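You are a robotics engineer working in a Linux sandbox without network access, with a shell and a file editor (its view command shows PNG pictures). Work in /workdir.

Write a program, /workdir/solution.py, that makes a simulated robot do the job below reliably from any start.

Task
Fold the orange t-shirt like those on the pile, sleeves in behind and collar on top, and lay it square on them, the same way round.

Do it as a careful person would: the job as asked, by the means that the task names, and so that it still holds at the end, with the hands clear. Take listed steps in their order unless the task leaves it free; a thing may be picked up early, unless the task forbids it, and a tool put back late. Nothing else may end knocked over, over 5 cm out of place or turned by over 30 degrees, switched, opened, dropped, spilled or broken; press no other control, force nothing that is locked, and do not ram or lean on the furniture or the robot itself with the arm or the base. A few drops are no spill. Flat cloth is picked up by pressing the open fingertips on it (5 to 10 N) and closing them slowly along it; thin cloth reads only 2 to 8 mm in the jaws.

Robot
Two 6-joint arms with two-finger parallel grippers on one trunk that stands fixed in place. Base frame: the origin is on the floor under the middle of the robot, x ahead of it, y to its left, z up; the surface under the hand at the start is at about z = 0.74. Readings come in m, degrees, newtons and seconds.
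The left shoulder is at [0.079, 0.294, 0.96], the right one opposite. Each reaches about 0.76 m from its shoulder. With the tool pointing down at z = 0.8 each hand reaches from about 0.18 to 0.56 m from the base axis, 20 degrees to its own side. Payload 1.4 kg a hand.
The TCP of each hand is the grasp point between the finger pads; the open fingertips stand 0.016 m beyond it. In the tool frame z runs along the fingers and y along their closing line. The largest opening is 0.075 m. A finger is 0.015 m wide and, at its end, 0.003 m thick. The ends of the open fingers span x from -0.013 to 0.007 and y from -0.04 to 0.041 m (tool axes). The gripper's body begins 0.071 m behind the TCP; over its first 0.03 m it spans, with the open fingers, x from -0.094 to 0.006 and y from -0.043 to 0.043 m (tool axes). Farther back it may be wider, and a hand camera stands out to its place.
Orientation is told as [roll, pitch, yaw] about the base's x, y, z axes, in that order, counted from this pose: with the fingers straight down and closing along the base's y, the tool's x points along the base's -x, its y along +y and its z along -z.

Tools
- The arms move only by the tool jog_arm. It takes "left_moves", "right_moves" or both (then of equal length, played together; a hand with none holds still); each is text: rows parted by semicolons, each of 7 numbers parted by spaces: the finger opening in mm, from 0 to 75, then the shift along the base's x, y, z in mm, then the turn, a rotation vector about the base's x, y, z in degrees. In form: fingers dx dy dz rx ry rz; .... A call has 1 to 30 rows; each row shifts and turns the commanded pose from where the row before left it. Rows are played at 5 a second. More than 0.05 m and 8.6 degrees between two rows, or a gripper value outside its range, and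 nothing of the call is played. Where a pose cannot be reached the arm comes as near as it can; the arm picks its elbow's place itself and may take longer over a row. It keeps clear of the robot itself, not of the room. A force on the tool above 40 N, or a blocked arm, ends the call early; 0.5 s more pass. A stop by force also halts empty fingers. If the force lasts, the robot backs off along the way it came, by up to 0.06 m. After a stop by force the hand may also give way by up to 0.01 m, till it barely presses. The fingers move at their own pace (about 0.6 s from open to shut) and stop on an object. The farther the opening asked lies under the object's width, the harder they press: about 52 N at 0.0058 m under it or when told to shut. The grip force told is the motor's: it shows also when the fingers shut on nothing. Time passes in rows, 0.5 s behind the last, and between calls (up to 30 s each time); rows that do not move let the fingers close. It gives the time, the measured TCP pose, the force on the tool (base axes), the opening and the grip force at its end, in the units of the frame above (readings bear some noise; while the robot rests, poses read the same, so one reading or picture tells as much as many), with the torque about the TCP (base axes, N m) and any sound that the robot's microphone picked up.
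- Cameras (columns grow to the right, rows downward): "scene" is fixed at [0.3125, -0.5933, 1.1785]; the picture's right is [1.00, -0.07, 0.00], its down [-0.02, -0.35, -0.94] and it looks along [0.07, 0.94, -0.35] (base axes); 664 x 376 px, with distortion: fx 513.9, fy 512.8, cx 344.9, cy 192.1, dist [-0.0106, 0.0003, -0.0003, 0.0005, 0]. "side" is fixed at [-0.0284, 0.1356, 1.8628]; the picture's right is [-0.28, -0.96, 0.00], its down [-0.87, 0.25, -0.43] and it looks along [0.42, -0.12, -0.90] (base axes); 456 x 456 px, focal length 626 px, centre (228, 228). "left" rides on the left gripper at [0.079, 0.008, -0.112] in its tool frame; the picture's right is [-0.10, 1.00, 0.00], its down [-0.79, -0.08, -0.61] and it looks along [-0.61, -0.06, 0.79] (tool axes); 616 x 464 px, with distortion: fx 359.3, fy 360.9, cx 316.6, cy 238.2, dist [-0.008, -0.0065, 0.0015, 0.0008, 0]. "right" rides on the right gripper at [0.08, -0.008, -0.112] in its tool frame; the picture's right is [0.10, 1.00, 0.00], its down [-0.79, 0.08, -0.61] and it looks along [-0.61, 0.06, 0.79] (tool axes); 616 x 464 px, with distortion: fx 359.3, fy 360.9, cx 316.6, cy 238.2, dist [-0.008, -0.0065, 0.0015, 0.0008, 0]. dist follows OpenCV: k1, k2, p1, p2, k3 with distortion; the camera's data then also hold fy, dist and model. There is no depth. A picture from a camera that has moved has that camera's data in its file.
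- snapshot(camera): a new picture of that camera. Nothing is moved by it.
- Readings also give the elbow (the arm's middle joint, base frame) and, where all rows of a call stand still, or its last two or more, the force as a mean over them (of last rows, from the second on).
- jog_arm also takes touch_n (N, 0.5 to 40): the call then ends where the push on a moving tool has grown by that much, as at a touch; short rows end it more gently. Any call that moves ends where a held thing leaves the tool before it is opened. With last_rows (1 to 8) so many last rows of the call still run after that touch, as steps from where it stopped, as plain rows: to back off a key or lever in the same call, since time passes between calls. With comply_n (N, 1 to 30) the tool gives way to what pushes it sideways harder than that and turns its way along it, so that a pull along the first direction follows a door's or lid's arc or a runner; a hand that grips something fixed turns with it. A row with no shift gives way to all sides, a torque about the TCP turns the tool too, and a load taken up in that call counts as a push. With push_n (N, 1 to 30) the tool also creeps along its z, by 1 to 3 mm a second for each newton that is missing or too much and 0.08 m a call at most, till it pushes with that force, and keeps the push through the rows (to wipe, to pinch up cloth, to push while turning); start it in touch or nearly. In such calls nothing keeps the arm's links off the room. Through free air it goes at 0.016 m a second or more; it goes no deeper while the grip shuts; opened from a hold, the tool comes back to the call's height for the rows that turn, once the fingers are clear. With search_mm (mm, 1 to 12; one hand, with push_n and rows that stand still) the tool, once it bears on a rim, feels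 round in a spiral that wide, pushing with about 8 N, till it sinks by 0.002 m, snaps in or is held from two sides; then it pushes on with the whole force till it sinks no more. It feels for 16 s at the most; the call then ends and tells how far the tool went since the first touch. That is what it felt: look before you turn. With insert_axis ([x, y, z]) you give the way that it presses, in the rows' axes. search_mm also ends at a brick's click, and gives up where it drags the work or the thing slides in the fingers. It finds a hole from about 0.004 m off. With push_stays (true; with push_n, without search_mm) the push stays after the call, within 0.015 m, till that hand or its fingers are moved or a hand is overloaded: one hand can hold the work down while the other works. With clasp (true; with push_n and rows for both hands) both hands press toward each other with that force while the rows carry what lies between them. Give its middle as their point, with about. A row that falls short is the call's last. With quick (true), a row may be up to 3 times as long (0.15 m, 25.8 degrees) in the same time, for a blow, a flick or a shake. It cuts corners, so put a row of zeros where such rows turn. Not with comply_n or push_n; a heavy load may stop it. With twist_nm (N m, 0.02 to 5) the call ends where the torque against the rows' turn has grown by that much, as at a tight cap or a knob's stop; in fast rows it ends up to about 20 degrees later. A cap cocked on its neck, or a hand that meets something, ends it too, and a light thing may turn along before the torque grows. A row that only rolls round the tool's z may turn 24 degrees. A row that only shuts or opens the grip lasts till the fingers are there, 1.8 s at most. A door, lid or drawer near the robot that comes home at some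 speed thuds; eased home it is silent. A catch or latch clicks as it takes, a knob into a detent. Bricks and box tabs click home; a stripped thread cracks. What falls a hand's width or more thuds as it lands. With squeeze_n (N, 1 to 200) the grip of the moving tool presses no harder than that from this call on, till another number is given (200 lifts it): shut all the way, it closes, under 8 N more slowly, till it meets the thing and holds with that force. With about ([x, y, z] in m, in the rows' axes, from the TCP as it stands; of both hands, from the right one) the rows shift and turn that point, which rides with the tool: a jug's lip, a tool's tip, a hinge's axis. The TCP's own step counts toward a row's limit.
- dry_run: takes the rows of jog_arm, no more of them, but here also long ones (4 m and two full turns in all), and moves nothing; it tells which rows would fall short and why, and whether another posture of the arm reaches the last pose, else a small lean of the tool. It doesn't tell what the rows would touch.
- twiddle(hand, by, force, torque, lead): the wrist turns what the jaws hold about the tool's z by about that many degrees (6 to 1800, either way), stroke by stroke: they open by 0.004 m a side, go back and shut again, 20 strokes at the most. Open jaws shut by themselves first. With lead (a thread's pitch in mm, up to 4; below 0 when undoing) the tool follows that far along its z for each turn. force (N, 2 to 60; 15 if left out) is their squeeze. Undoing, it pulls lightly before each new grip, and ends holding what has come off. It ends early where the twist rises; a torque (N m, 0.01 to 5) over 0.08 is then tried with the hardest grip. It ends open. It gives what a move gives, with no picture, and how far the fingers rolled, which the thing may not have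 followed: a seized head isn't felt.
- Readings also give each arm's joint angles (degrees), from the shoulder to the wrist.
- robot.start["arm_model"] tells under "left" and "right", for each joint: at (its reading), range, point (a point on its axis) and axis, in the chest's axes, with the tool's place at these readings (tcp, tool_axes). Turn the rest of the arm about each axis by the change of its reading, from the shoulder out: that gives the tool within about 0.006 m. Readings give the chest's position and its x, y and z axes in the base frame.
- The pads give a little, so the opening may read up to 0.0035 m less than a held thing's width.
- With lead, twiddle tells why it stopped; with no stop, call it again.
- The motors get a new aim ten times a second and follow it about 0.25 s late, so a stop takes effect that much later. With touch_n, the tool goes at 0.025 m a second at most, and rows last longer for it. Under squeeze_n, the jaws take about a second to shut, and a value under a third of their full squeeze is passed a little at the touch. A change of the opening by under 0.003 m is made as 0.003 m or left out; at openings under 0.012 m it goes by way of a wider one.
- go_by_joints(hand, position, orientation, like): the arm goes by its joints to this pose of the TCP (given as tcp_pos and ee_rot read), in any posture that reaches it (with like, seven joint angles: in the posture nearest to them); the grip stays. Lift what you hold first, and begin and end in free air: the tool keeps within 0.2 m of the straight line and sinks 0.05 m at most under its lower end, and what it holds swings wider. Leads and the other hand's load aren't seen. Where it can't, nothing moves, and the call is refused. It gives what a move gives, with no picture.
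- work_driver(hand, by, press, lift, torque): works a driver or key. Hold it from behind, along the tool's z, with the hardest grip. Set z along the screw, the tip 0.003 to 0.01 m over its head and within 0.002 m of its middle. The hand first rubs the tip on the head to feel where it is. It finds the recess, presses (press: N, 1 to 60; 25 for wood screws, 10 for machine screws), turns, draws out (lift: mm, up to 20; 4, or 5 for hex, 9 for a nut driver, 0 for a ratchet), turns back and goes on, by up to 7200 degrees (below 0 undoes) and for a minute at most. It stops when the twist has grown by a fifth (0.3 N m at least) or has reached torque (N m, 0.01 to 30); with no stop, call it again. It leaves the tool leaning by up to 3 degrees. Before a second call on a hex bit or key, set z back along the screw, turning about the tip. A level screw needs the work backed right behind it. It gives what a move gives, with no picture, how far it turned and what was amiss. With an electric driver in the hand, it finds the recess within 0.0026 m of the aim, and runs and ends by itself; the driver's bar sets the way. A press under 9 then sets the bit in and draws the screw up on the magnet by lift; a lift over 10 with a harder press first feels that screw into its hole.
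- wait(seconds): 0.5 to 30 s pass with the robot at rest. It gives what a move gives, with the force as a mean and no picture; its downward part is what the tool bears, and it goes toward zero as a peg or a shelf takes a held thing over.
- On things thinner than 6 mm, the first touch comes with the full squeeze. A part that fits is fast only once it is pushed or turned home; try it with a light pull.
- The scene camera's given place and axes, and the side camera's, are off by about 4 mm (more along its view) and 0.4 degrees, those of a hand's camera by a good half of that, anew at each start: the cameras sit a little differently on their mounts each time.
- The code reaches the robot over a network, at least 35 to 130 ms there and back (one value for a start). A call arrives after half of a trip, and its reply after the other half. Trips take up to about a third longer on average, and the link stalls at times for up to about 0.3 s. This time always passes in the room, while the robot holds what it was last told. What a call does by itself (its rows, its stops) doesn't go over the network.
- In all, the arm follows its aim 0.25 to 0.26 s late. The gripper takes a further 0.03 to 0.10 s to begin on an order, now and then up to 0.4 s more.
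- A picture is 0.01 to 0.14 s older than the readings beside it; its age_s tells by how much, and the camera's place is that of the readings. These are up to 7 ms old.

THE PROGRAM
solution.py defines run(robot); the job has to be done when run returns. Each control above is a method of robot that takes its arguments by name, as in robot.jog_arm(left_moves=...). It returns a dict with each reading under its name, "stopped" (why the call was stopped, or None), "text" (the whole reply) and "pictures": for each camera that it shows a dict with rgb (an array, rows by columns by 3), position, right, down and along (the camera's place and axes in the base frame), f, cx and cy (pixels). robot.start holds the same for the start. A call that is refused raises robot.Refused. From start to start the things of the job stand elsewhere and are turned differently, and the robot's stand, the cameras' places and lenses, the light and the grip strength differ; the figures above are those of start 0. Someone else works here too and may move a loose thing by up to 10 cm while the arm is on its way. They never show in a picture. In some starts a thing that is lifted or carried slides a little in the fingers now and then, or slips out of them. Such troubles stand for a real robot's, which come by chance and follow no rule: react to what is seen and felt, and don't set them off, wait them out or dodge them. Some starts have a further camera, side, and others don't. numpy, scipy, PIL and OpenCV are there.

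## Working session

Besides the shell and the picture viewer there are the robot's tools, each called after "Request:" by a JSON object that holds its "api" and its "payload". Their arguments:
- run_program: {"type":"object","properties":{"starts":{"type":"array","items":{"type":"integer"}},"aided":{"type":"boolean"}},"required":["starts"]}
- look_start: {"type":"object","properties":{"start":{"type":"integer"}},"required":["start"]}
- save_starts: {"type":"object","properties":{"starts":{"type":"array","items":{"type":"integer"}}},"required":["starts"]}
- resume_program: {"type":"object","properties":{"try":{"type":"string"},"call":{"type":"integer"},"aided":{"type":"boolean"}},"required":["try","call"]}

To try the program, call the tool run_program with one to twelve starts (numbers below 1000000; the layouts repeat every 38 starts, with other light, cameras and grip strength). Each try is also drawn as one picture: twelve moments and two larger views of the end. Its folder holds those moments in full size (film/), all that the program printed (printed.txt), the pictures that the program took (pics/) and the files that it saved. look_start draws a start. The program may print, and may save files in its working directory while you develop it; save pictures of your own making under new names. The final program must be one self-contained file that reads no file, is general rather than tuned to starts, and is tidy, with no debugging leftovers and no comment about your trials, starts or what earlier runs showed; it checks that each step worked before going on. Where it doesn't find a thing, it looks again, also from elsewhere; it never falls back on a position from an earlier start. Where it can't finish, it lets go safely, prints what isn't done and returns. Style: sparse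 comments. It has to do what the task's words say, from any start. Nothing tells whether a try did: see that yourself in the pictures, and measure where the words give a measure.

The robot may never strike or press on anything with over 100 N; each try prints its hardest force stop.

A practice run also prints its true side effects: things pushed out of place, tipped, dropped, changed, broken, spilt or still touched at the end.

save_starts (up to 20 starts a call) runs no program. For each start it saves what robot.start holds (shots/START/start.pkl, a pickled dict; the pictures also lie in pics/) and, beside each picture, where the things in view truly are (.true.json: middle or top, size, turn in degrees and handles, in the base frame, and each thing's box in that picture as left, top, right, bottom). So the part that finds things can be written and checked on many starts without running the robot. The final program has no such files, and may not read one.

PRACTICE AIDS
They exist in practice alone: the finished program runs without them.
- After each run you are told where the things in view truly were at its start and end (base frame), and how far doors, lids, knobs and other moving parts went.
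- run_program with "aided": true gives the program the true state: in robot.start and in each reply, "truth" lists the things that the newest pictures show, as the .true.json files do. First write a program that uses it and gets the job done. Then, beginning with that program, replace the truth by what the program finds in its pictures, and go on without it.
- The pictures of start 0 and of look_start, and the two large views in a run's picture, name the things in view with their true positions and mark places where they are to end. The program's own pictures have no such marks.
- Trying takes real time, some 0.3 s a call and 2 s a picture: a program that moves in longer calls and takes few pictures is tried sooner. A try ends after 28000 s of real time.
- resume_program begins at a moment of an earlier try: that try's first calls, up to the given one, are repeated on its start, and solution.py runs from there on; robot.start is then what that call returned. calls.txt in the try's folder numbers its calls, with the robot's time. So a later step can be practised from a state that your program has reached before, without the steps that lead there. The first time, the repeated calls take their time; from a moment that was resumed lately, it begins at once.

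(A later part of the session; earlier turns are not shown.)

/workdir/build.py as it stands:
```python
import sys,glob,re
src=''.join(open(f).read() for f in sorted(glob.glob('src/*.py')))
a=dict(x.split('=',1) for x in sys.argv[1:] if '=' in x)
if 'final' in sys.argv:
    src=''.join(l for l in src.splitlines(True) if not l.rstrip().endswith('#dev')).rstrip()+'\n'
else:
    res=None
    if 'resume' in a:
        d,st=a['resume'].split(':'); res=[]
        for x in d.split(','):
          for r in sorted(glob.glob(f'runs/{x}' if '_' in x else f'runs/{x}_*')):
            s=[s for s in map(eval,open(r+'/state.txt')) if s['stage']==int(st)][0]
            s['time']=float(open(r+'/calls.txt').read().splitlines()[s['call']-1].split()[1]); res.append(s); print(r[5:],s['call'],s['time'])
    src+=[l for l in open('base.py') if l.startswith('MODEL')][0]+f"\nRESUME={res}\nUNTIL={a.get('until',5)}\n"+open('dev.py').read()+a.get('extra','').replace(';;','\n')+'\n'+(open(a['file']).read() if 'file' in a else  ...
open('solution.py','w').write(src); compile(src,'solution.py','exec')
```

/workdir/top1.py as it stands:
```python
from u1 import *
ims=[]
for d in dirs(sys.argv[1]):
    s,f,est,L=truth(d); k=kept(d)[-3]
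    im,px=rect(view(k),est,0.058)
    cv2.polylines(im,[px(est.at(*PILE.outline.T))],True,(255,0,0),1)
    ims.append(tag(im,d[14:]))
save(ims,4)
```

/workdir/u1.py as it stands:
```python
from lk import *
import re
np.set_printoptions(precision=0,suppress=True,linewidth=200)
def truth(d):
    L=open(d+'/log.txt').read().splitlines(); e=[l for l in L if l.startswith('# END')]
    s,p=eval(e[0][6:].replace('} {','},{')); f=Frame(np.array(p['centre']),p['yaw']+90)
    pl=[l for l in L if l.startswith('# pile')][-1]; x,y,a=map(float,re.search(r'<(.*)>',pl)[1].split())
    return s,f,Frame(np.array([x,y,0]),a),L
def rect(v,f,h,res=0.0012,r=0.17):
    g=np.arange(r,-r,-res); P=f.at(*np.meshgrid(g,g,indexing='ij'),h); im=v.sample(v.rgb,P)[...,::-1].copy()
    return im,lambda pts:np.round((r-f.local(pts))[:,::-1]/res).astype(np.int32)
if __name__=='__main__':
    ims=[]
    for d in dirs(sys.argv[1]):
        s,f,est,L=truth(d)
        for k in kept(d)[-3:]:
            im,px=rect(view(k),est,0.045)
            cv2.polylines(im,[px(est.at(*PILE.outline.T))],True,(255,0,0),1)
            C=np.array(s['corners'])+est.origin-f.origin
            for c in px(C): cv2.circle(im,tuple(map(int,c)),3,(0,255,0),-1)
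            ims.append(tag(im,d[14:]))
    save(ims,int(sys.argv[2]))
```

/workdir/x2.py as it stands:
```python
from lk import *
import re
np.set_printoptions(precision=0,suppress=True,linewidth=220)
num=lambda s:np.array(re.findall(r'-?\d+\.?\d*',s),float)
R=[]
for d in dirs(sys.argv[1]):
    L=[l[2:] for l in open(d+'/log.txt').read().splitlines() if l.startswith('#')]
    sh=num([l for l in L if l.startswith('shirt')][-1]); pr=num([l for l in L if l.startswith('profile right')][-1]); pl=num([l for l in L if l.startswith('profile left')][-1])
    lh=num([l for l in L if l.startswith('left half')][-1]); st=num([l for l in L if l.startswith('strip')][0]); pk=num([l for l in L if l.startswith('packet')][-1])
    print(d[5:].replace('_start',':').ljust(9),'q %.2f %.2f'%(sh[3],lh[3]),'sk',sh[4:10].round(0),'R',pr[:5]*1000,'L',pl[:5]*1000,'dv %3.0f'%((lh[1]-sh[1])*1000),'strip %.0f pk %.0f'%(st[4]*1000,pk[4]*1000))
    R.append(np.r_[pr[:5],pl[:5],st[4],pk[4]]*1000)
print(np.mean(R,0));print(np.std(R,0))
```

View /workdir/tmp/s.png

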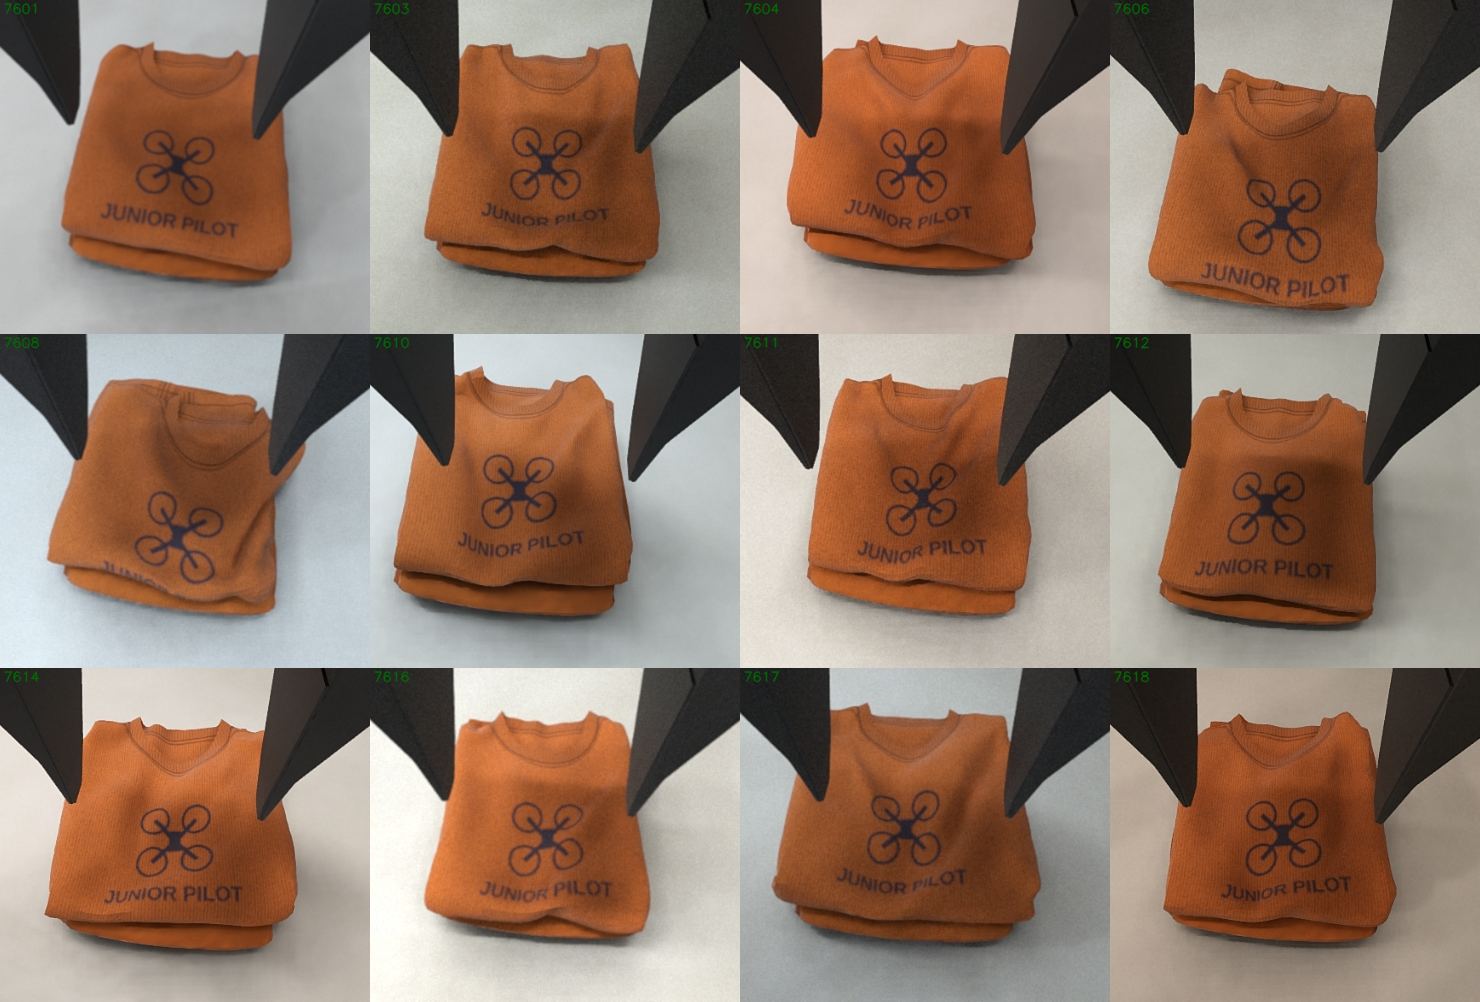

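```bash
cd /workdir; python3 build.py
```

```text
(no output)
```

Request:
{"api": "run_program", "payload": {"starts": [7608,7606,7619,7620,7622,7623,7624,7625,7626,7628,7629,7631], "aided": true}}

```text
start 7608: the program ran to its end; ended at 260 s after 158 calls; force stops 0; side effects: none; picture: runs/058_start7608/film.png
truly, at the start (base frame, m): orange t-shirt middle [0.487, 0.027, 0.742], its own corners (two of the hem, then the upper outer ends) [[0.33, -0.211, 0.742], [0.211, 0.1, 0.742], [0.503, 0.303, 0.743], [0.684, -0.167, 0.743]], the middle of its top edge [0.676, 0.1, 0.742], 100% lying open; folded orange t-shirt middle [0.48, -0.455, 0.771], turned -118.0 degrees; folded orange t-shirt middle [0.489, -0.451, 0.75], turned -121.0 degrees
truly, at the end (base frame, m): orange t-shirt middle [0.484, -0.455, 0.794], its own corners (two of the hem, then the upper outer ends) [[0.591, -0.489, 0.791], [0.566, -0.525, 0.791], [0.504, -0.446, 0.787], [0.496, -0.493, 0.796]], the middle of its top edge [0.574, -0.498, 0.789], 28% lying open; folded orange t-shirt middle [0.48, -0.455, 0.771], turned -118.0 degrees; folded orange t-shirt middle [0.489, -0.451, 0.75], turned -121.0 degrees

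start 7606: the program ran to its end; ended at 266 s after 163 calls; force stops 0; side effects: none; picture: runs/058_start7606/film.png
truly, at the start (base frame, m): orange t-shirt middle [0.546, -0.097, 0.742], its own corners (two of the hem, then the upper outer ends) [[0.371, -0.323, 0.742], [0.277, -0.003, 0.742], [0.584, 0.177, 0.743], [0.728, -0.307, 0.743]], the middle of its top edge [0.74, -0.04, 0.742], 100% lying open; folded orange t-shirt middle [0.511, -0.57, 0.771], turned -114.0 degrees; folded orange t-shirt middle [0.52, -0.565, 0.75], turned -116.0 degrees
truly, at the end (base frame, m): orange t-shirt middle [0.5, -0.568, 0.793], its own corners (two of the hem, then the upper outer ends) [[0.602, -0.586, 0.795], [0.593, -0.602, 0.798], [0.526, -0.549, 0.788], [0.511, -0.627, 0.795]], the middle of its top edge [0.594, -0.623, 0.802], 28% lying open; folded orange t-shirt middle [0.512, -0.57, 0.771], turned -114.0 degrees; folded orange t-shirt middle [0.52, -0.565, 0.75], turned -116.0 degrees

start 7619: the program ran to its end; ended at 262 s after 162 calls; force stops 0; side effects: none; picture: runs/058_start7619/film.png
truly, at the start (base frame, m): orange t-shirt middle [0.477, 0.115, 0.742], its own corners (two of the hem, then the upper outer ends) [[0.288, -0.099, 0.742], [0.214, 0.226, 0.742], [0.532, 0.387, 0.743], [0.645, -0.105, 0.743]], the middle of its top edge [0.675, 0.161, 0.742], 100% lying open; folded orange t-shirt middle [0.398, -0.341, 0.771], turned -87.0 degrees; folded orange t-shirt middle [0.409, -0.336, 0.75], turned -89.0 degrees
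truly, at the end (base frame, m): orange t-shirt middle [0.395, -0.343, 0.794], its own corners (two of the hem, then the upper outer ends) [[0.497, -0.33, 0.791], [0.501, -0.354, 0.791], [0.405, -0.317, 0.794], [0.414, -0.363, 0.795]], the middle of its top edge [0.498, -0.347, 0.794], 28% lying open; folded orange t-shirt middle [0.4, -0.341, 0.771], turned -87.0 degrees; folded orange t-shirt middle [0.412, -0.335, 0.75], turned -90.0 degrees

start 7620: the program ran to its end; ended at 274 s after 167 calls; force stops 0; side effects: none; picture: runs/058_start7620/film.png
truly, at the start (base frame, m): orange t-shirt middle [0.457, -0.118, 0.742], its own corners (two of the hem, then the upper outer ends) [[0.2, -0.242, 0.742], [0.258, 0.086, 0.742], [0.614, 0.111, 0.743], [0.527, -0.386, 0.743]], the middle of its top edge [0.657, -0.153, 0.742], 100% lying open; folded orange t-shirt middle [0.416, -0.551, 0.771], turned -102.0 degrees; folded orange t-shirt middle [0.426, -0.553, 0.75], turned -105.0 degrees
truly, at the end (base frame, m): orange t-shirt middle [0.41, -0.549, 0.794], its own corners (two of the hem, then the upper outer ends) [[0.51, -0.563, 0.795], [0.503, -0.576, 0.793], [0.43, -0.526, 0.791], [0.391, -0.557, 0.794]], the middle of its top edge [0.517, -0.577, 0.795], 28% lying open; folded orange t-shirt middle [0.417, -0.552, 0.771], turned -102.0 degrees; folded orange t-shirt middle [0.426, -0.553, 0.75], turned -105.0 degrees

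start 7622: the program ran to its end; ended at 256 s after 167 calls; force stops 0; side effects: none; picture: runs/058_start7622/film.png
truly, at the start (base frame, m): orange t-shirt middle [0.51, -0.018, 0.742], its own corners (two of the hem, then the upper outer ends) [[0.264, -0.161, 0.742], [0.296, 0.17, 0.742], [0.648, 0.223, 0.743], [0.6, -0.28, 0.743]], the middle of its top edge [0.712, -0.037, 0.742], 100% lying open; folded orange t-shirt middle [0.506, -0.468, 0.771], turned -90.0 degrees; folded orange t-shirt middle [0.516, -0.465, 0.75], turned -92.0 degrees
truly, at the end (base frame, m): orange t-shirt middle [0.506, -0.469, 0.793], its own corners (two of the hem, then the upper outer ends) [[0.609, -0.46, 0.794], [0.61, -0.497, 0.791], [0.522, -0.481, 0.788], [0.533, -0.503, 0.796]], the middle of its top edge [0.607, -0.466, 0.795], 27% lying open; folded orange t-shirt middle [0.509, -0.469, 0.771], turned -90.0 degrees; folded orange t-shirt middle [0.519, -0.465, 0.75], turned -92.0 degrees

start 7623: the program ran to its end; ended at 259 s after 160 calls; force stops 0; side effects: none; picture: runs/058_start7623/film.png
truly, at the start (base frame, m): orange t-shirt middle [0.528, -0.036, 0.742], its own corners (two of the hem, then the upper outer ends) [[0.306, -0.215, 0.742], [0.288, 0.118, 0.742], [0.628, 0.222, 0.743], [0.657, -0.281, 0.743]], the middle of its top edge [0.731, -0.024, 0.742], 100% lying open; folded orange t-shirt middle [0.408, -0.416, 0.771], turned -103.0 degrees; folded orange t-shirt middle [0.418, -0.416, 0.75], turned -106.0 degrees
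truly, at the end (base frame, m): orange t-shirt middle [0.407, -0.417, 0.793], its own corners (two of the hem, then the upper outer ends) [[0.492, -0.429, 0.79], [0.488, -0.457, 0.79], [0.416, -0.424, 0.787], [0.432, -0.454, 0.795]], the middle of its top edge [0.513, -0.434, 0.789], 28% lying open; folded orange t-shirt middle [0.409, -0.416, 0.771], turned -103.0 degrees; folded orange t-shirt middle [0.418, -0.417, 0.75], turned -106.0 degrees

start 7624: the program ran to its end; ended at 253 s after 155 calls; force stops 0; side effects: none; picture: runs/058_start7624/film.png
truly, at the start (base frame, m): orange t-shirt middle [0.531, -0.07, 0.742], its own corners (two of the hem, then the upper outer ends) [[0.321, -0.263, 0.742], [0.281, 0.067, 0.742], [0.615, 0.194, 0.743], [0.675, -0.307, 0.743]], the middle of its top edge [0.732, -0.046, 0.742], 100% lying open; folded orange t-shirt middle [0.447, -0.489, 0.771], turned -109.0 degrees; folded orange t-shirt middle [0.456, -0.487, 0.75], turned -111.0 degrees
truly, at the end (base frame, m): orange t-shirt middle [0.442, -0.489, 0.792], its own corners (two of the hem, then the upper outer ends) [[0.542, -0.491, 0.79], [0.532, -0.528, 0.79], [0.463, -0.473, 0.794], [0.454, -0.535, 0.796]], the middle of its top edge [0.545, -0.528, 0.788], 29% lying open; folded orange t-shirt middle [0.448, -0.49, 0.771], turned -109.0 degrees; folded orange t-shirt middle [0.457, -0.487, 0.75], turned -111.0 degrees

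start 7625: the program ran to its end; ended at 250 s after 152 calls; force stops 0; side effects: none; picture: runs/058_start7625/film.png
truly, at the start (base frame, m): orange t-shirt middle [0.478, -0.026, 0.742], its own corners (two of the hem, then the upper outer ends) [[0.264, -0.214, 0.742], [0.232, 0.117, 0.742], [0.568, 0.236, 0.743], [0.616, -0.267, 0.743]], the middle of its top edge [0.68, -0.007, 0.742], 100% lying open; folded orange t-shirt middle [0.356, -0.413, 0.771], turned -91.0 degrees; folded orange t-shirt middle [0.366, -0.411, 0.75], turned -94.0 degrees
truly, at the end (base frame, m): orange t-shirt middle [0.355, -0.415, 0.793], its own corners (two of the hem, then the upper outer ends) [[0.441, -0.405, 0.79], [0.43, -0.443, 0.791], [0.401, -0.418, 0.787], [0.383, -0.458, 0.795]], the middle of its top edge [0.462, -0.423, 0.784], 27% lying open; folded orange t-shirt middle [0.358, -0.413, 0.771], turned -91.0 degrees; folded orange t-shirt middle [0.368, -0.411, 0.75], turned -94.0 degrees

start 7626: the program ran to its end; ended at 258 s after 155 calls; force stops 0; side effects: none; picture: runs/058_start7626/film.png
truly, at the start (base frame, m): orange t-shirt middle [0.504, -0.06, 0.742], its own corners (two of the hem, then the upper outer ends) [[0.282, -0.238, 0.742], [0.264, 0.094, 0.742], [0.605, 0.199, 0.743], [0.632, -0.305, 0.743]], the middle of its top edge [0.707, -0.049, 0.742], 100% lying open; folded orange t-shirt middle [0.381, -0.429, 0.771], turned -83.0 degrees; folded orange t-shirt middle [0.393, -0.419, 0.75], turned -85.0 degrees
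truly, at the end (base frame, m): orange t-shirt middle [0.375, -0.437, 0.794], its own corners (two of the hem, then the upper outer ends) [[0.479, -0.407, 0.791], [0.479, -0.447, 0.791], [0.359, -0.498, 0.791], [0.407, -0.481, 0.805]], the middle of its top edge [0.477, -0.421, 0.789], 26% lying open; folded orange t-shirt middle [0.382, -0.429, 0.771], turned -83.0 degrees; folded orange t-shirt middle [0.394, -0.419, 0.75], turned -85.0 degrees

start 7628: the program ran to its end; ended at 257 s after 159 calls; force stops 0; side effects: none; picture: runs/058_start7628/film.png
truly, at the start (base frame, m): orange t-shirt middle [0.496, -0.025, 0.742], its own corners (two of the hem, then the upper outer ends) [[0.286, -0.218, 0.742], [0.246, 0.113, 0.742], [0.58, 0.239, 0.743], [0.64, -0.262, 0.743]], the middle of its top edge [0.697, -0.001, 0.742], 100% lying open; folded orange t-shirt middle [0.425, -0.506, 0.771], turned -88.0 degrees; folded orange t-shirt middle [0.435, -0.502, 0.75], turned -91.0 degrees
truly, at the end (base frame, m): orange t-shirt middle [0.422, -0.505, 0.793], its own corners (two of the hem, then the upper outer ends) [[0.517, -0.486, 0.791], [0.516, -0.524, 0.79], [0.441, -0.54, 0.791], [0.421, -0.51, 0.802]], the middle of its top edge [0.531, -0.497, 0.789], 29% lying open; folded orange t-shirt middle [0.426, -0.507, 0.771], turned -88.0 degrees; folded orange t-shirt middle [0.435, -0.502, 0.75], turned -91.0 degrees

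start 7629: the program ran to its end; ended at 259 s after 159 calls; force stops 0; side effects: none; picture: runs/058_start7629/film.png
truly, at the start (base frame, m): orange t-shirt middle [0.495, -0.045, 0.742], its own corners (two of the hem, then the upper outer ends) [[0.27, -0.22, 0.742], [0.258, 0.113, 0.742], [0.601, 0.212, 0.743], [0.619, -0.293, 0.743]], the middle of its top edge [0.698, -0.037, 0.742], 100% lying open
truly, at the end (base frame, m): orange t-shirt middle [0.466, -0.44, 0.793], its own corners (two of the hem, then the upper outer ends) [[0.558, -0.395, 0.791], [0.568, -0.43, 0.791], [0.465, -0.393, 0.79], [0.484, -0.461, 0.796]], the middle of its top edge [0.574, -0.417, 0.79], 27% lying open; folded orange t-shirt middle [0.47, -0.443, 0.771], turned -75.0 degrees; folded orange t-shirt middle [0.48, -0.431, 0.75], turned -78.0 degrees

start 7631: the program ran to its end; ended at 261 s after 166 calls; force stops 0; side effects: none; picture: runs/058_start7631/film.png
truly, at the start (base frame, m): orange t-shirt middle [0.503, 0.079, 0.742], its own corners (two of the hem, then the upper outer ends) [[0.295, -0.116, 0.742], [0.252, 0.215, 0.742], [0.585, 0.344, 0.743], [0.649, -0.157, 0.743]], the middle of its top edge [0.704, 0.105, 0.742], 100% lying open; folded orange t-shirt middle [0.438, -0.381, 0.771], turned -75.0 degrees; folded orange t-shirt middle [0.448, -0.369, 0.75], turned -78.0 degrees
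truly, at the end (base frame, m): orange t-shirt middle [0.438, -0.383, 0.794], its own corners (two of the hem, then the upper outer ends) [[0.537, -0.34, 0.791], [0.537, -0.381, 0.79], [0.451, -0.382, 0.786], [0.438, -0.382, 0.794]], the middle of its top edge [0.544, -0.365, 0.788], 29% lying open; folded orange t-shirt middle [0.44, -0.382, 0.771], turned -75.0 degrees; folded orange t-shirt middle [0.449, -0.369, 0.75], turned -77.0 degrees
```

```bash
cd /workdir; python3 x2.py 058; python3 x7.py 058 1 | head -12; python3 w3.py 058 | cut -c1-140 | grep -v '^058'; grep -c 'MISS\|SLIP\|STOP' runs/058*/log.txt | grep -v ':0'; python3 top1.py 058
```

```text
058:7606  q 0.81 0.71 sk [ 2. -2. -3.  1.  1.  4.] R [80. 82. 82. 82. 88.] L [66. 76. 76. 78. 88.] dv  -4 strip 159 pk 180
058:7608  q 0.96 0.83 sk [ 0. -0. -3.  2.  2.  0.] R [78. 78. 76. 80. 94.] L [86. 91. 92. 93. 94.] dv  -9 strip 160 pk 192
058:7619  q 0.87 0.86 sk [ 3.  1. -0. -3.  3.  2.] R [ 90.  93.  80.  89. 104.] L [92. 87. 96. 97. 98.] dv -19 strip 173 pk 182
058:7620  q 0.86 0.89 sk [ 0. -1.  1.  1.  2.  3.] R [91. 88. 86. 86. 94.] L [86. 92. 90. 89. 90.] dv -12 strip 174 pk 189
058:7622  q 0.99 0.93 sk [ 1.  0.  1. -1.  2. -2.] R [86. 89. 86. 85. 89.] L [87. 86. 88. 88. 92.] dv  -7 strip 169 pk 192
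058:7623  q 0.95 0.87 sk [-2.  2. -3. -1.  1. -2.] R [ 97. 105.  98.  95.  99.] L [ 85.  89.  94.  94. 100.] dv -17 strip 178 pk 190
058:7624  q 0.81 0.80 sk [ 2.  0. -4. -1. -0.  4.] R [89. 90. 90. 88. 87.] L [90. 90. 86. 88. 84.] dv  -9 strip 173 pk 195
058:7625  q 0.95 0.88 sk [ 3.  2.  1. -1. -1.  3.] R [94. 94. 94. 92. 97.] L [93. 94. 96. 96. 98.] dv -16 strip 177 pk 192
058:7626  q 0.86 0.83 sk [ 4. -2. -0. -4.  4. -0.] R [89. 90. 88. 84. 90.] L [88. 84. 84. 80. 78.] dv -15 strip 168 pk 187
058:7628  q 0.98 0.92 sk [-0. -0. -2.  2.  0.  2.] R [86. 94. 94. 91. 92.] L [92. 90. 90. 94. 94.] dv  -8 strip 180 pk 199
058:7629  q 0.91 0.88 sk [ 3. -2. -4. -4.  2.  4.] R [95. 93. 92. 91. 94.] L [83. 87. 88. 87. 87.] dv -13 strip 170 pk 190
058:7631  q 0.95 0.87 sk [ 4. -0. -1. -1. -0. -2.] R [83. 90. 90. 87. 93.] L [91. 93. 94. 97. 99.] dv -16 strip 172 pk 193
[ 88.  90.  88.  88.  93.  87.  88.  90.  90.  92. 171. 190.]
[6. 6. 6. 4. 5. 7. 5. 5. 6. 6. 6. 5.]
058:7606  [ 2. -2.  1.  1.] n2 [435.   6.] n3 [-12.  15.] inbox  13 hands mid,span,du [ -1. 121.   6.] final -15 [2.4, 3.2]
058:7608  [ 0. -0.  2.  2.] n2 [426.   1.] n3 [-15.  -2.] inbox  -2 hands mid,span,du [ -0. 117.  20.] final   6 [3.4, 3.8]
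058:7619  [ 3.  1. -3.  3.] n2 [416.   3.] n3 [-10.   3.] inbox   1 hands mid,span,du [ -0. 136.  17.] final -11 [3.0, 3.4]
058:7620  [ 0. -1.  1.  2.] n2 [429.   4.] n3 [-8.  0.] inbox  -0 hands mid,span,du [ -1. 132.  17.] final  -4 [3.4, 3.2]
058:7622  [ 1.  0. -1.  2.] n2 [427.   3.] n3 [-4. -5.] inbox   2 hands mid,span,du [ -0. 115.   9.] final   3 [3.5, 3.1]
058:7623  [-2.  2. -1.  1.] n2 [422.   4.] n3 [-7. -4.] inbox  11 hands mid,span,du [ -0. 126.  15.] final   6 [3.1, 2.3]
058:7624  [ 2.  0. -1. -0.] n2 [435.   8.] n3 [-5. 10.] inbox   1 hands mid,span,du [ -1. 119.  24.] final  -4 [4.2, 3.8]
058:7625  [ 3.  2. -1. -1.] n2 [422.  -1.] n3 [-14.   7.] inbox   8 hands mid,span,du [ -1. 133.  20.] final  -8 [2.9, 2.3]
058:7626  [ 4. -2. -4.  4.] n2 [419.   4.] n3 [-14.   1.] inbox  -8 hands mid,span,du [ -1. 129.  21.] final  -4 [2.2, 2.9]
058:7628  [-0. -0.  2.  0.] n2 [431.   1.] n3 [-3. -6.] inbox   4 hands mid,span,du [  1. 126.  26.] final   6 [3.6, 3.1]
058:7629  [ 3. -2. -4.  2.] n2 [430.   5.] n3 [-6.  4.] inbox   5 hands mid,span,du [ -1. 124.  25.] final  -2 [3.6, 3.6]
058:7631  [ 4. -0. -1. -0.] n2 [423.   2.] n3 [-15.   1.] inbox  -0 hands mid,span,du [ -0. 124.   8.] final -10 [2.5, 3.7]
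          c [-12.  -3.] yaw   2  -1 C [-107.  -84. -112.   80.   94.   90.   88. -101.] neck [ 96. -15.] hem [88. 13.] top 32
          c [4. 2.] yaw   2  -0 C [-93. -76. -99.  81. 119.  91. 110. -88.] neck [103.   6.] hem [111.   0.] top 38
          c [-5. -2.] yaw  -7  -2 C [-107.  -77.  -87.   87.  111.   78.  104.  -85.] neck [ 98. -11.] hem [99. -6.] top 40
          c [-7.  1.] yaw  -4  -3 C [-106.  -80.  -95.   91.  106.   79.   92.  -90.] neck [103.  -4.] hem [91.  1.] top 41
          c [-3. -0.] yaw   1  -2 C [-96. -90. -98.  86. 116.  75. 103. -94.] neck [98.  3.] hem [100. -10.] top 35
          c [-2. -1.] yaw   1   1 C [-100.  -88. -103.   81.   88.   97.   93. -101.] neck [105.   6.] hem [85. -8.] top 34
          c [-6. -1.] yaw  -1   1 C [-96. -95. -94.  95.  95.  98. 101. -92.] neck [104.  -4.] hem [90. 11.] top 34
          c [-3. -2.] yaw   2   2 C [ -95.  -89. -101.   86.   99.   88.  106.  -78.] neck [104.  -8.] hem [ 78. -10.] top 37
          c [-8. -7.] yaw  -0  -1 C [-104.  -89. -103.   78.  106.   80.   99.  -97.] neck [95. -4.] hem [ 97. -10.] top 32
          c [-4.  2.] yaw   0   3 C [-93. -92. -95.  92.  84. 107. 102. -90.] neck [105.   6.] hem [91. -1.] top 35
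          c [-3.  4.] yaw   0   1 C [ -98.  -81. -100.   84.  106.   92.  104.  -83.] neck [107.  -2.] hem [98.  5.] top 37
          c [-2. -0.] yaw  -3  -1 C [-103.  -82.  -93.   88.  115.   85.  106.  -88.] neck [105. -10.] hem [99. -4.] top 38
mean [  -4.   -1.   -1.   -0. -100.  -85.  -98.   86.  103.   88.  101.  -90.  102.   -3.   94.   -2.   36.]
sd   [ 4.  3.  3.  2.  5.  6.  6.  5. 11.  9.  6.  7.  4.  7.  8.  8.  3.]
```

View /workdir/tmp/s.png

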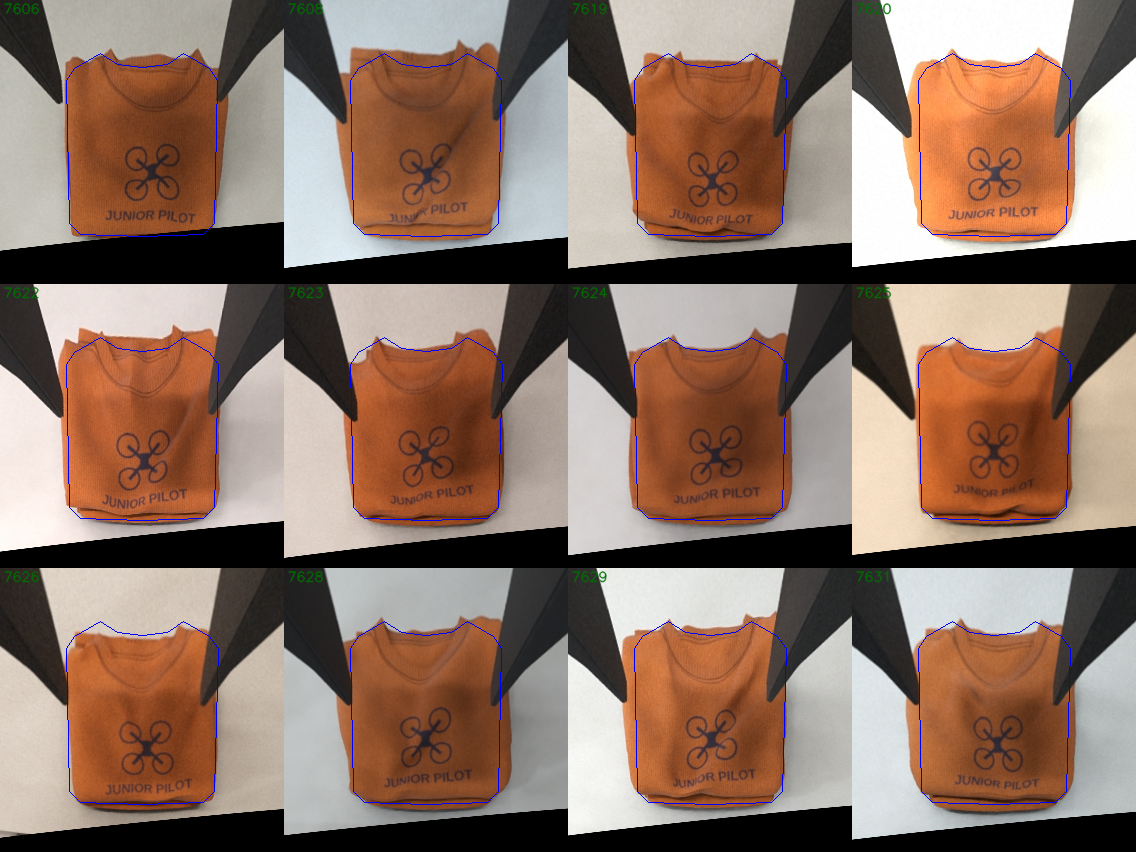

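```bash
cd /workdir && python3 build.py final && cmp solution.py final_057.py && echo same && wc -l solution.py && ls runs/057_start7608 runs/057_start7608/pics runs/057_start7608/film && cat runs/057_start7608/printed.txt
```

```text
same
1043 solution.py
runs/057_start7608:
calls.txt
film
film.png
pics
printed.txt
solution.py

runs/057_start7608/film:
00_0s.png
01_16s.png
02_33s.png
03_53s.png
04_70s.png
05_88s.png
06_116s.png
07_137s.png
08_164s.png
09_198s.png
10_234s.png
11_272s.png

runs/057_start7608/pics:
000_left.json
000_left.png
000_right.json
000_right.png
000_scene.json
000_scene.png
000_side.json
000_side.png
002_right.json
002_right.png
003_left.json
003_left.png
004_scene.json
004_scene.png
005_side.json
005_side.png
007_right.json
007_right.png
010_right.json
010_right.png
012_right.json
012_right.png
013_left.json
013_left.png
025_right.json
025_right.png
026_left.json
026_left.png
031_right.json
031_right.png
043_right.json
043_right.png
044_left.json
044_left.png
048_right.json
048_right.png
059_right.json
059_right.png
060_left.json
060_left.png
061_right.json
061_right.png
062_left.json
062_left.png
066_left.json
066_left.png
079_right.json
079_right.png
080_left.json
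080_left.png
084_left.json
084_left.png
095_right.json
095_right.png
096_left.json
096_left.png
099_right.json
099_right.png
100_left.json
100_left.png
103_right.json
103_right.png
114_left.json
114_left.png
125_right.json
125_right.png
126_left.json
126_left.png
140_right.json
140_right.png
141_left.json
141_left.png
145_right.json
145_right.png
147_right.json
147_right.png
149_right.json
149_right.png
165_right.json
165_right.png
175_right.json
175_right.png
188_right.json
188_right.png
```

```bash
cd /workdir && sed -n 1,330p solution.py
```

```text
"""Fold the t-shirt like those on the pile and lay it on them.

The shirt lies back up. It is slid within reach, its sides are folded in and its shoulders are brought over
to the hem. The packet is turned round on the table, towed onto the pile by a corner and pulled square by its fold.
Lengths are in m and angles in degrees; u runs from hem to collar and v to the left of it.
"""
import re
from collections import namedtuple
from contextlib import suppress
from itertools import product

import cv2
import numpy as np
from scipy.optimize import least_squares
from scipy.spatial.transform import Rotation

TABLE = 0.74
UP = np.array([0.0, 0.0, 1.0])
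FINGERS_DOWN = np.diag([-1.0, 1.0, -1.0])
FINGERTIPS = np.array([-0.003, 0.0, 0.016])
WRIST_LEVER = 0.206
CAMERA = np.array([0.082, 0.0, -0.128])
CAMERA_ROOM = 0.194

Pose = namedtuple('Pose', 'tip axes opening')
Shape = namedtuple('Shape', 'outline heights')
Grip = namedtuple('Grip', 'depth gap tilt thickness')


class Trouble(Exception):
    """A step that could not be done."""


def mirrored(half):
    half = np.array(half)
    return np.vstack([half, half[-2::-1] * [1, -1]])


SHIRT = Shape(mirrored([(0, 0), (0, 0.1665), (0.265, 0.168), (0.25, 0.203), (0.34, 0.26), (0.38, 0.195),
                        (0.405, 0.142), (0.44, 0.067), (0.453, 0.053), (0.44, 0.03), (0.435, 0)]), [0.003])
PILE = Shape(mirrored([(-0.113, 0), (-0.111, 0.074), (-0.098, 0.087), (0.074, 0.091), (0.088, 0.081),
                       (0.106, 0.05), (0.093, 0.03), (0.09, 0)]), [0.01, 0.032])
PILE_TOP = 0.042
PILE_WIDTH = 0.189
TRUNK = 0.224
HALF_LENGTH = 0.104
HALF_WIDTH = 0.086
TRAIL = 0.18
TOW_HEIGHT = 0.14
LEAD = np.array([-0.085, -0.084])
HEM_GRIP = Grip(0.025, 0.005, 3, 0.005)
SLEEVE_GRIP = Grip(0.022, 0.006, 5, 0.005)
SHOULDER_GRIP = Grip(0.026, 0.006, 5, 0.018)
PACKET_GRIP = Grip(0.028, 0.008, 15, 0.022)

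# Ways off the cloth that stroke its pinched edge flat: onward, height, lean, opening.
HEM_RELEASE = [(0, 0.018, 22, 0.024), (0, 0.018, 22, 0.024), (0.008, 0.019, 22, 0.024), (0.016, 0.02, 22, 0.024),
               (0.025, 0.021, 22, 0.024), (0.025, 0.045, 16, 0.024), (0.025, 0.07, 10, 0.024)]
SLEEVE_RELEASE = [(0.004, 0.025, 13, 0.008), (0.008, 0.025, 12, 0.016), (0.012, 0.025, 10, 0.024),
                  (0.02, 0.023, 8, 0.024), (0.03, 0.023, 4, 0.024), (0.038, 0.03, 0, 0.024),
                  (0.035, 0.05, 0, 0.024), (0.02, 0.085, 0, 0.024)]
PACKET_RELEASE = [(0, 0, 20, 0.012), (0.004, 0.002, 20, 0.022), (0.012, 0.003, 20, 0.026), (0.022, 0.004, 20, 0.026),
                  (0.035, 0.006, 14, 0.026), (0.05, 0.02, 8, 0.026), (0.05, 0.05, 0, 0.026), (0.03, 0.09, 0, 0.026)]


def unit(vector):
    return vector / np.linalg.norm(vector)


def turn(axis, angle):
    return Rotation.from_rotvec(unit(axis) * angle, degrees=True).as_matrix()


def toward(heading):
    return turn(UP, heading)[:, 0]


def heading_of(vector):
    return np.degrees(np.arctan2(vector[1], vector[0]))


def wrapped(angle, period=360):
    return (angle + period / 2) % period - period / 2


def flat(vector):
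    return vector * [1, 1, 0]


def raised(point, height):
    return np.r_[point[:2], TABLE + height]


def upright(yaw):
    return turn(UP, yaw) @ FINGERS_DOWN


def pointed(axes, direction, angle):
    """The tool's axes with the fingertips swung toward a level direction."""
    return turn(np.cross(direction, UP), angle) @ axes


def blend(first, second, share):
    step = Rotation.from_matrix(second @ first.T).as_rotvec()
    return Rotation.from_rotvec(step * share).as_matrix() @ first


def shares(count):
    return np.arange(1, count + 1) / count


def bow(share):
    """Height profile, from 0 over 1 to 0, along which cloth is carried over its fold."""
    return (1.03 - np.hypot(2 * share - 1, 0.25)) / 0.78


def outside(points, outline):
    """Signed distance of points from a polyline that has the inside on its right."""
    start, run = outline[:-1], np.diff(outline, axis=0)
    offset = points[:, None] - start
    offset -= np.clip((offset * run).sum(2) / (run * run).sum(1), 0, 1)[..., None] * run
    distance = np.linalg.norm(offset, axis=2)
    left = run[:, 0] * offset[..., 1] - run[:, 1] * offset[..., 0]
    nearest = (distance - 1e-4 * np.abs(left) / np.linalg.norm(run, axis=1)).argmin(1)
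    rows = np.arange(len(points))
    return distance[rows, nearest] * np.sign(left[rows, nearest])


class Frame:
    """A place and a direction on the table."""

    def __init__(self, origin, yaw):
        self.origin, self.yaw = raised(origin, 0), yaw
        self.u, self.v = toward(yaw), toward(yaw + 90)

    def at(self, u, v, height=0.0):
        return self.origin + np.multiply.outer(u, self.u) + np.multiply.outer(v, self.v) + height * UP

    def local(self, points):
        return (points - self.origin) @ np.c_[self.u, self.v]

    def gap(self, other):
        return np.linalg.norm(self.origin - other.origin), abs(wrapped(self.yaw - other.yaw))


class View:
    """A picture, sorted into orange cloth, bare ground and dark parts that may hide cloth."""

    def __init__(self, picture, arm=None):
        self.arm, self.reading = arm, arm.reading if arm else None
        self.rgb, self.place = picture['rgb'], np.array(picture['position'])
        self.axes = np.array([picture['right'], picture['down'], picture['along']])
        self.lens = np.array([[picture['f'], 0, picture['cx']], [0, picture.get('fy', picture['f']), picture['cy']],
                              [0, 0, 1]], float)
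        self.distortion = np.array(picture.get('dist', np.zeros(5)), float)

        red, green, blue = cv2.split(cv2.GaussianBlur(self.rgb, (0, 0), 0.8).astype(float))
        orange = (red - blue > 0.4 * (red + 10)) & (red > 1.25 * green) & (red > 45)
        self.cloth = cv2.morphologyEx(orange.astype(np.uint8), cv2.MORPH_OPEN, np.ones((3, 3)))
        dark = (red < 0.45 * np.percentile(red, 80)) & ~orange
        dark = cv2.dilate(cv2.morphologyEx(dark.astype(np.uint8), cv2.MORPH_OPEN, np.ones((5, 5))), np.ones((11, 11)))
        dark[:3] = dark[-3:] = dark[:, :3] = dark[:, -3:] = 1
        self.label = np.where(self.cloth, 1, np.where(dark, 0, -1)).astype(np.float32)
        contours = cv2.findContours(self.cloth, cv2.RETR_EXTERNAL, cv2.CHAIN_APPROX_NONE)[0]
        rim = np.vstack([np.zeros((1, 2), int)] + [contour[::5, 0] for contour in contours if len(contour) > 60])
        self.rim = self.rays(rim[dark[rim[:, 1], rim[:, 0]] == 0])

    def rays(self, pixels):
        if not len(pixels):
            return np.zeros((0, 3))
        plane = cv2.undistortPoints(pixels.astype(float)[:, None], self.lens, self.distortion)[:, 0]
        return np.c_[plane, np.ones(len(plane))]

    def camera(self, skew=None):
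        """The camera's true place and axes."""
        if not self.arm:
            return self.place, self.axes
        shift, swing = self.arm.error(self.reading, self.arm.skew if skew is None else skew)
        return self.reading.tip + shift + swing @ (self.place - self.reading.tip), self.axes @ swing.T

    def ground(self, rays, height, skew=None, shift=0):
        place, axes = self.camera(skew)
        place, rays = place + shift, rays @ axes
        return place + rays * ((TABLE + height - place[2]) / np.minimum(rays[:, 2], -0.01))[:, None]

    def sample(self, image, points):
        """The image's values where the points of a grid appear, 0 outside the picture."""
        place, axes = self.camera()
        x, y, depth = np.moveaxis((points - place) @ axes.T, -1, 0)
        x, y = x / np.maximum(depth, 1e-3), y / np.maximum(depth, 1e-3)
        k1, k2, p1, p2, k3 = self.distortion
        r2 = np.minimum(x * x + y * y, 2)
        radial = 1 + r2 * (k1 + r2 * (k2 + r2 * k3))
        column = self.lens[0, 0] * (x * radial + 2 * p1 * x * y + p2 * (r2 + 2 * x * x)) + self.lens[0, 2]
        row = self.lens[1, 1] * (y * radial + 2 * p2 * x * y + p1 * (r2 + 2 * y * y)) + self.lens[1, 2]
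        column[(depth < 0.02) | (r2 >= 2)] = -9
        return cv2.remap(image, column.astype(np.float32), row.astype(np.float32), cv2.INTER_LINEAR)

    def corner(self, guess, direction, thickness, pile):
        """The shirt's outermost point in a direction, near a guess; None where no such point shows."""
        radius, grid = 0.05, np.arange(-0.05, 0.05, 0.001)
        points = Frame(guess, 0).at(*np.meshgrid(grid, grid), thickness / 2)
        mask = (self.sample(self.label, points) > 0.5) & (np.hypot(*np.meshgrid(grid, grid)) < radius)
        mask[mask] = outside(pile.local(points[mask]), PILE.outline) > 0.012
        count, patches = cv2.connectedComponents(mask.astype(np.uint8))
        sizes = np.bincount(patches[mask], minlength=count)
        if sizes.max() < 150:
            return None
        found = outermost(points[patches == sizes.argmax()], direction)
        if (found - guess) @ direction > radius - 0.015:
            return None
        # The corner's height is unknown, so the guess decides where on the line of sight it lies.
        sight = found - self.camera()[0]
        sight = flat(sight) / sight[2]
        height = np.clip((guess - found) @ sight / (sight @ sight), -thickness / 2, thickness / 2)
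        return raised(found + sight * height, 0)

    def fold_edge(self, pile):
        """A frame on the fold of the pile's top shirt, and how clearly the fold shows by its shadow or outline."""
        shade = np.log(self.rgb.astype(np.float32) @ np.float32([1, 0, 2.5]) + 20)
        cloth = cv2.morphologyEx(self.cloth, cv2.MORPH_CLOSE, np.ones((15, 15)))
        us, vs = np.meshgrid(np.arange(-0.16, 0, 0.001), np.arange(-0.06, 0.061, 0.004), indexing='ij')
        lines = []
        for yaw in pile.yaw + np.arange(-22, 22.1, 0.5):
            frame = Frame(pile.origin, yaw)
            level, inside = (self.sample(image, frame.at(us, vs, PILE_TOP + 0.008)) for image in (shade, cloth))
            shadow = np.clip(level[12:] - level[6:-6], 0, 0.4) * inside[:-12]
            outline = 0.1 * inside[8:-4] * (1 - inside[4:-8])
            steps = cv2.GaussianBlur(np.maximum(shadow, outline).astype(np.float32), (1, 0), 0, sigmaY=1.5)
            clearness = np.sort(steps, axis=1)[:, :20].mean(1)
            lines.append((Frame(frame.at(us[clearness.argmax() + 6, 0], 0), yaw), clearness.max()))
        return max(lines, key=lambda line: line[1])

    def sides(self, fold):
        """How far the cloth on the pile reaches to the left and to the right of a frame on its fold."""
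        us, vs = np.meshgrid(np.arange(0.03, 0.1, 0.004), np.arange(0, 0.2, 0.001))
        return [np.median((vs * (self.sample(self.label, fold.at(us, side * vs, PILE_TOP + 0.008)) > 0.5)).max(0))
                for side in (1, -1)]


def search(views, shape, guess, distance, angle, avoid=None):
    """The rough frame of a shape near a guess, or None."""
    cell, size = 0.01, int((distance + 0.55) / 0.01)
    grid = np.arange(-size, size + 1) * cell
    points = Frame(guess.origin, 0).at(*np.meshgrid(grid, grid, indexing='ij'), shape.heights[-1])
    seen = np.clip(sum(view.sample(view.label, points) for view in views), -1, 1)
    if avoid is not None:
        frame, other = avoid
        seen[outside(frame.local(points.reshape(-1, 3)), other.outline).reshape(seen.shape) < 0.02] = -0.3
    best = (0.3, None)
    for yaw in guess.yaw + np.arange(-angle, angle + 1, 3):
        inside = np.zeros((111, 111), np.uint8)
        corners = Frame(np.zeros(3), yaw).at(*shape.outline.T)[:, 1::-1] / cell + 55
        cv2.fillPoly(inside, [np.round(corners).astype(np.int32)], 1)
        weight = 2.0 * inside - cv2.dilate(inside, np.ones((7, 7)))
        score = cv2.matchTemplate(seen, weight.astype(np.float32), cv2.TM_CCORR) / np.abs(weight).sum()
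        row, column = np.unravel_index(score.argmax(), score.shape)
        if score.max() > best[0]:
            best = (score.max(), Frame(points[row + 55, column + 55], yaw))
    return best[1]


def match(views, shape, guess, calibrate=False):
    """Fit a shape's outline to the cloth's rim. Gives its frame and the share of the rim near it that fits."""
    arms = list(dict.fromkeys(view.arm for view in views))
    doubt = np.r_[0.3, 0.3, 60, np.repeat([3 if calibrate else arm.doubt for arm in arms], 3),
                  [0.005, 0.005, 0.003] * len(views)]

    def unpack(x):
        x = (x * doubt).reshape(-1, 3)
        frame = Frame(guess.origin + x[0], guess.yaw + x[0, 2])
        return frame, {arm: arm.skew + x[1 + n] for n, arm in enumerate(arms)}, x[1 + len(arms):]

    def misfits(x, rims):
        frame, skews, shifts = unpack(x)
        return [np.min([outside(frame.local(view.ground(rim, height, skews[view.arm], shift)), shape.outline)
                        for height in shape.heights], axis=0) for view, rim, shift in zip(views, rims, shifts)]

    x, rims = np.zeros(len(doubt)), [view.rim for view in views]
    for gate in (0.045, 0.02, 0.008):
        near = [rim[np.abs(misfit) < gate] for rim, misfit in zip(rims, misfits(x, rims))]
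        x = least_squares(lambda x: np.r_[np.arcsinh(np.concatenate(misfits(x, near)) / (gate / 4)) * 0.6, x],
                          x, max_nfev=12).x
    frame, skews, _ = unpack(x)
    misfit = np.abs(np.concatenate(misfits(x, rims)))
    quality = (misfit < 0.004).sum() / max((misfit < 0.025).sum(), 60)
    if calibrate and quality > 0.8:
        for arm in arms:
            arm.skew, arm.doubt = skews[arm], 1.0
    return frame, quality


def silhouette(views, frame, height, pile):
    """The cloth round a frame's origin as points in u and v; each hand's picture rules on its own side."""
    cell = 0.002
    u, v = np.meshgrid(np.arange(-0.32, 0.32, cell), np.arange(-0.32, 0.32, cell), indexing='ij')
    points = frame.at(u, v, height)
    right, left = (view.sample(view.label, points) for view in views)
    own, other = np.where(points[..., 1] < frame.origin[1], [right, left], [left, right])
    cloth, ground = own > 0, (own < 0) | ((own == 0) & (other < 0))
    to_cloth, to_ground = (cv2.distanceTransform((~part).astype(np.uint8), cv2.DIST_L2, 3) for part in (cloth, ground))
    mask = (to_cloth < np.minimum(to_ground, 0.06 / cell)).astype(np.uint8)
    rim = frame.local(pile.at(*(PILE.outline * 1.15).T))
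    cv2.fillPoly(mask, [np.round((rim[:, ::-1] + 0.32) / cell).astype(np.int32)], 0)
    mask = cv2.morphologyEx(mask, cv2.MORPH_OPEN, np.ones((3, 3)))
    count, patches = cv2.connectedComponents(mask)
    central = np.bincount(patches[np.hypot(u, v) < 0.16], minlength=count + 1)[1:]
    if central.max() * cell ** 2 < 0.01:
        return None
    patch = (patches == central.argmax() + 1).astype(np.uint8)
    cv2.drawContours(patch, cv2.findContours(patch, cv2.RETR_EXTERNAL, cv2.CHAIN_APPROX_NONE)[0], -1, 1, -1)
    return frame.at(u[patch > 0], v[patch > 0])


def box(points, yaw):
    """The frame at the middle of the smallest rectangle round the points, and its length and width."""
    def limits(angle):
        return np.percentile(Frame(np.zeros(3), angle).local(points), [1.5, 98.5], axis=0)

    yaw = min(yaw + np.arange(-45, 45, 0.5), key=lambda angle: np.ptp(limits(angle), axis=0).prod())
    return Frame(Frame(np.zeros(3), yaw).at(*limits(yaw).mean(0)), yaw), np.ptp(limits(yaw), axis=0) / 0.97


def outermost(points, direction):
    reach = points @ direction
    found = points[reach > reach.max() - 0.003].mean(0)
    return found + direction * (reach.max() - found @ direction)


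def table_edge(views, hem):
```

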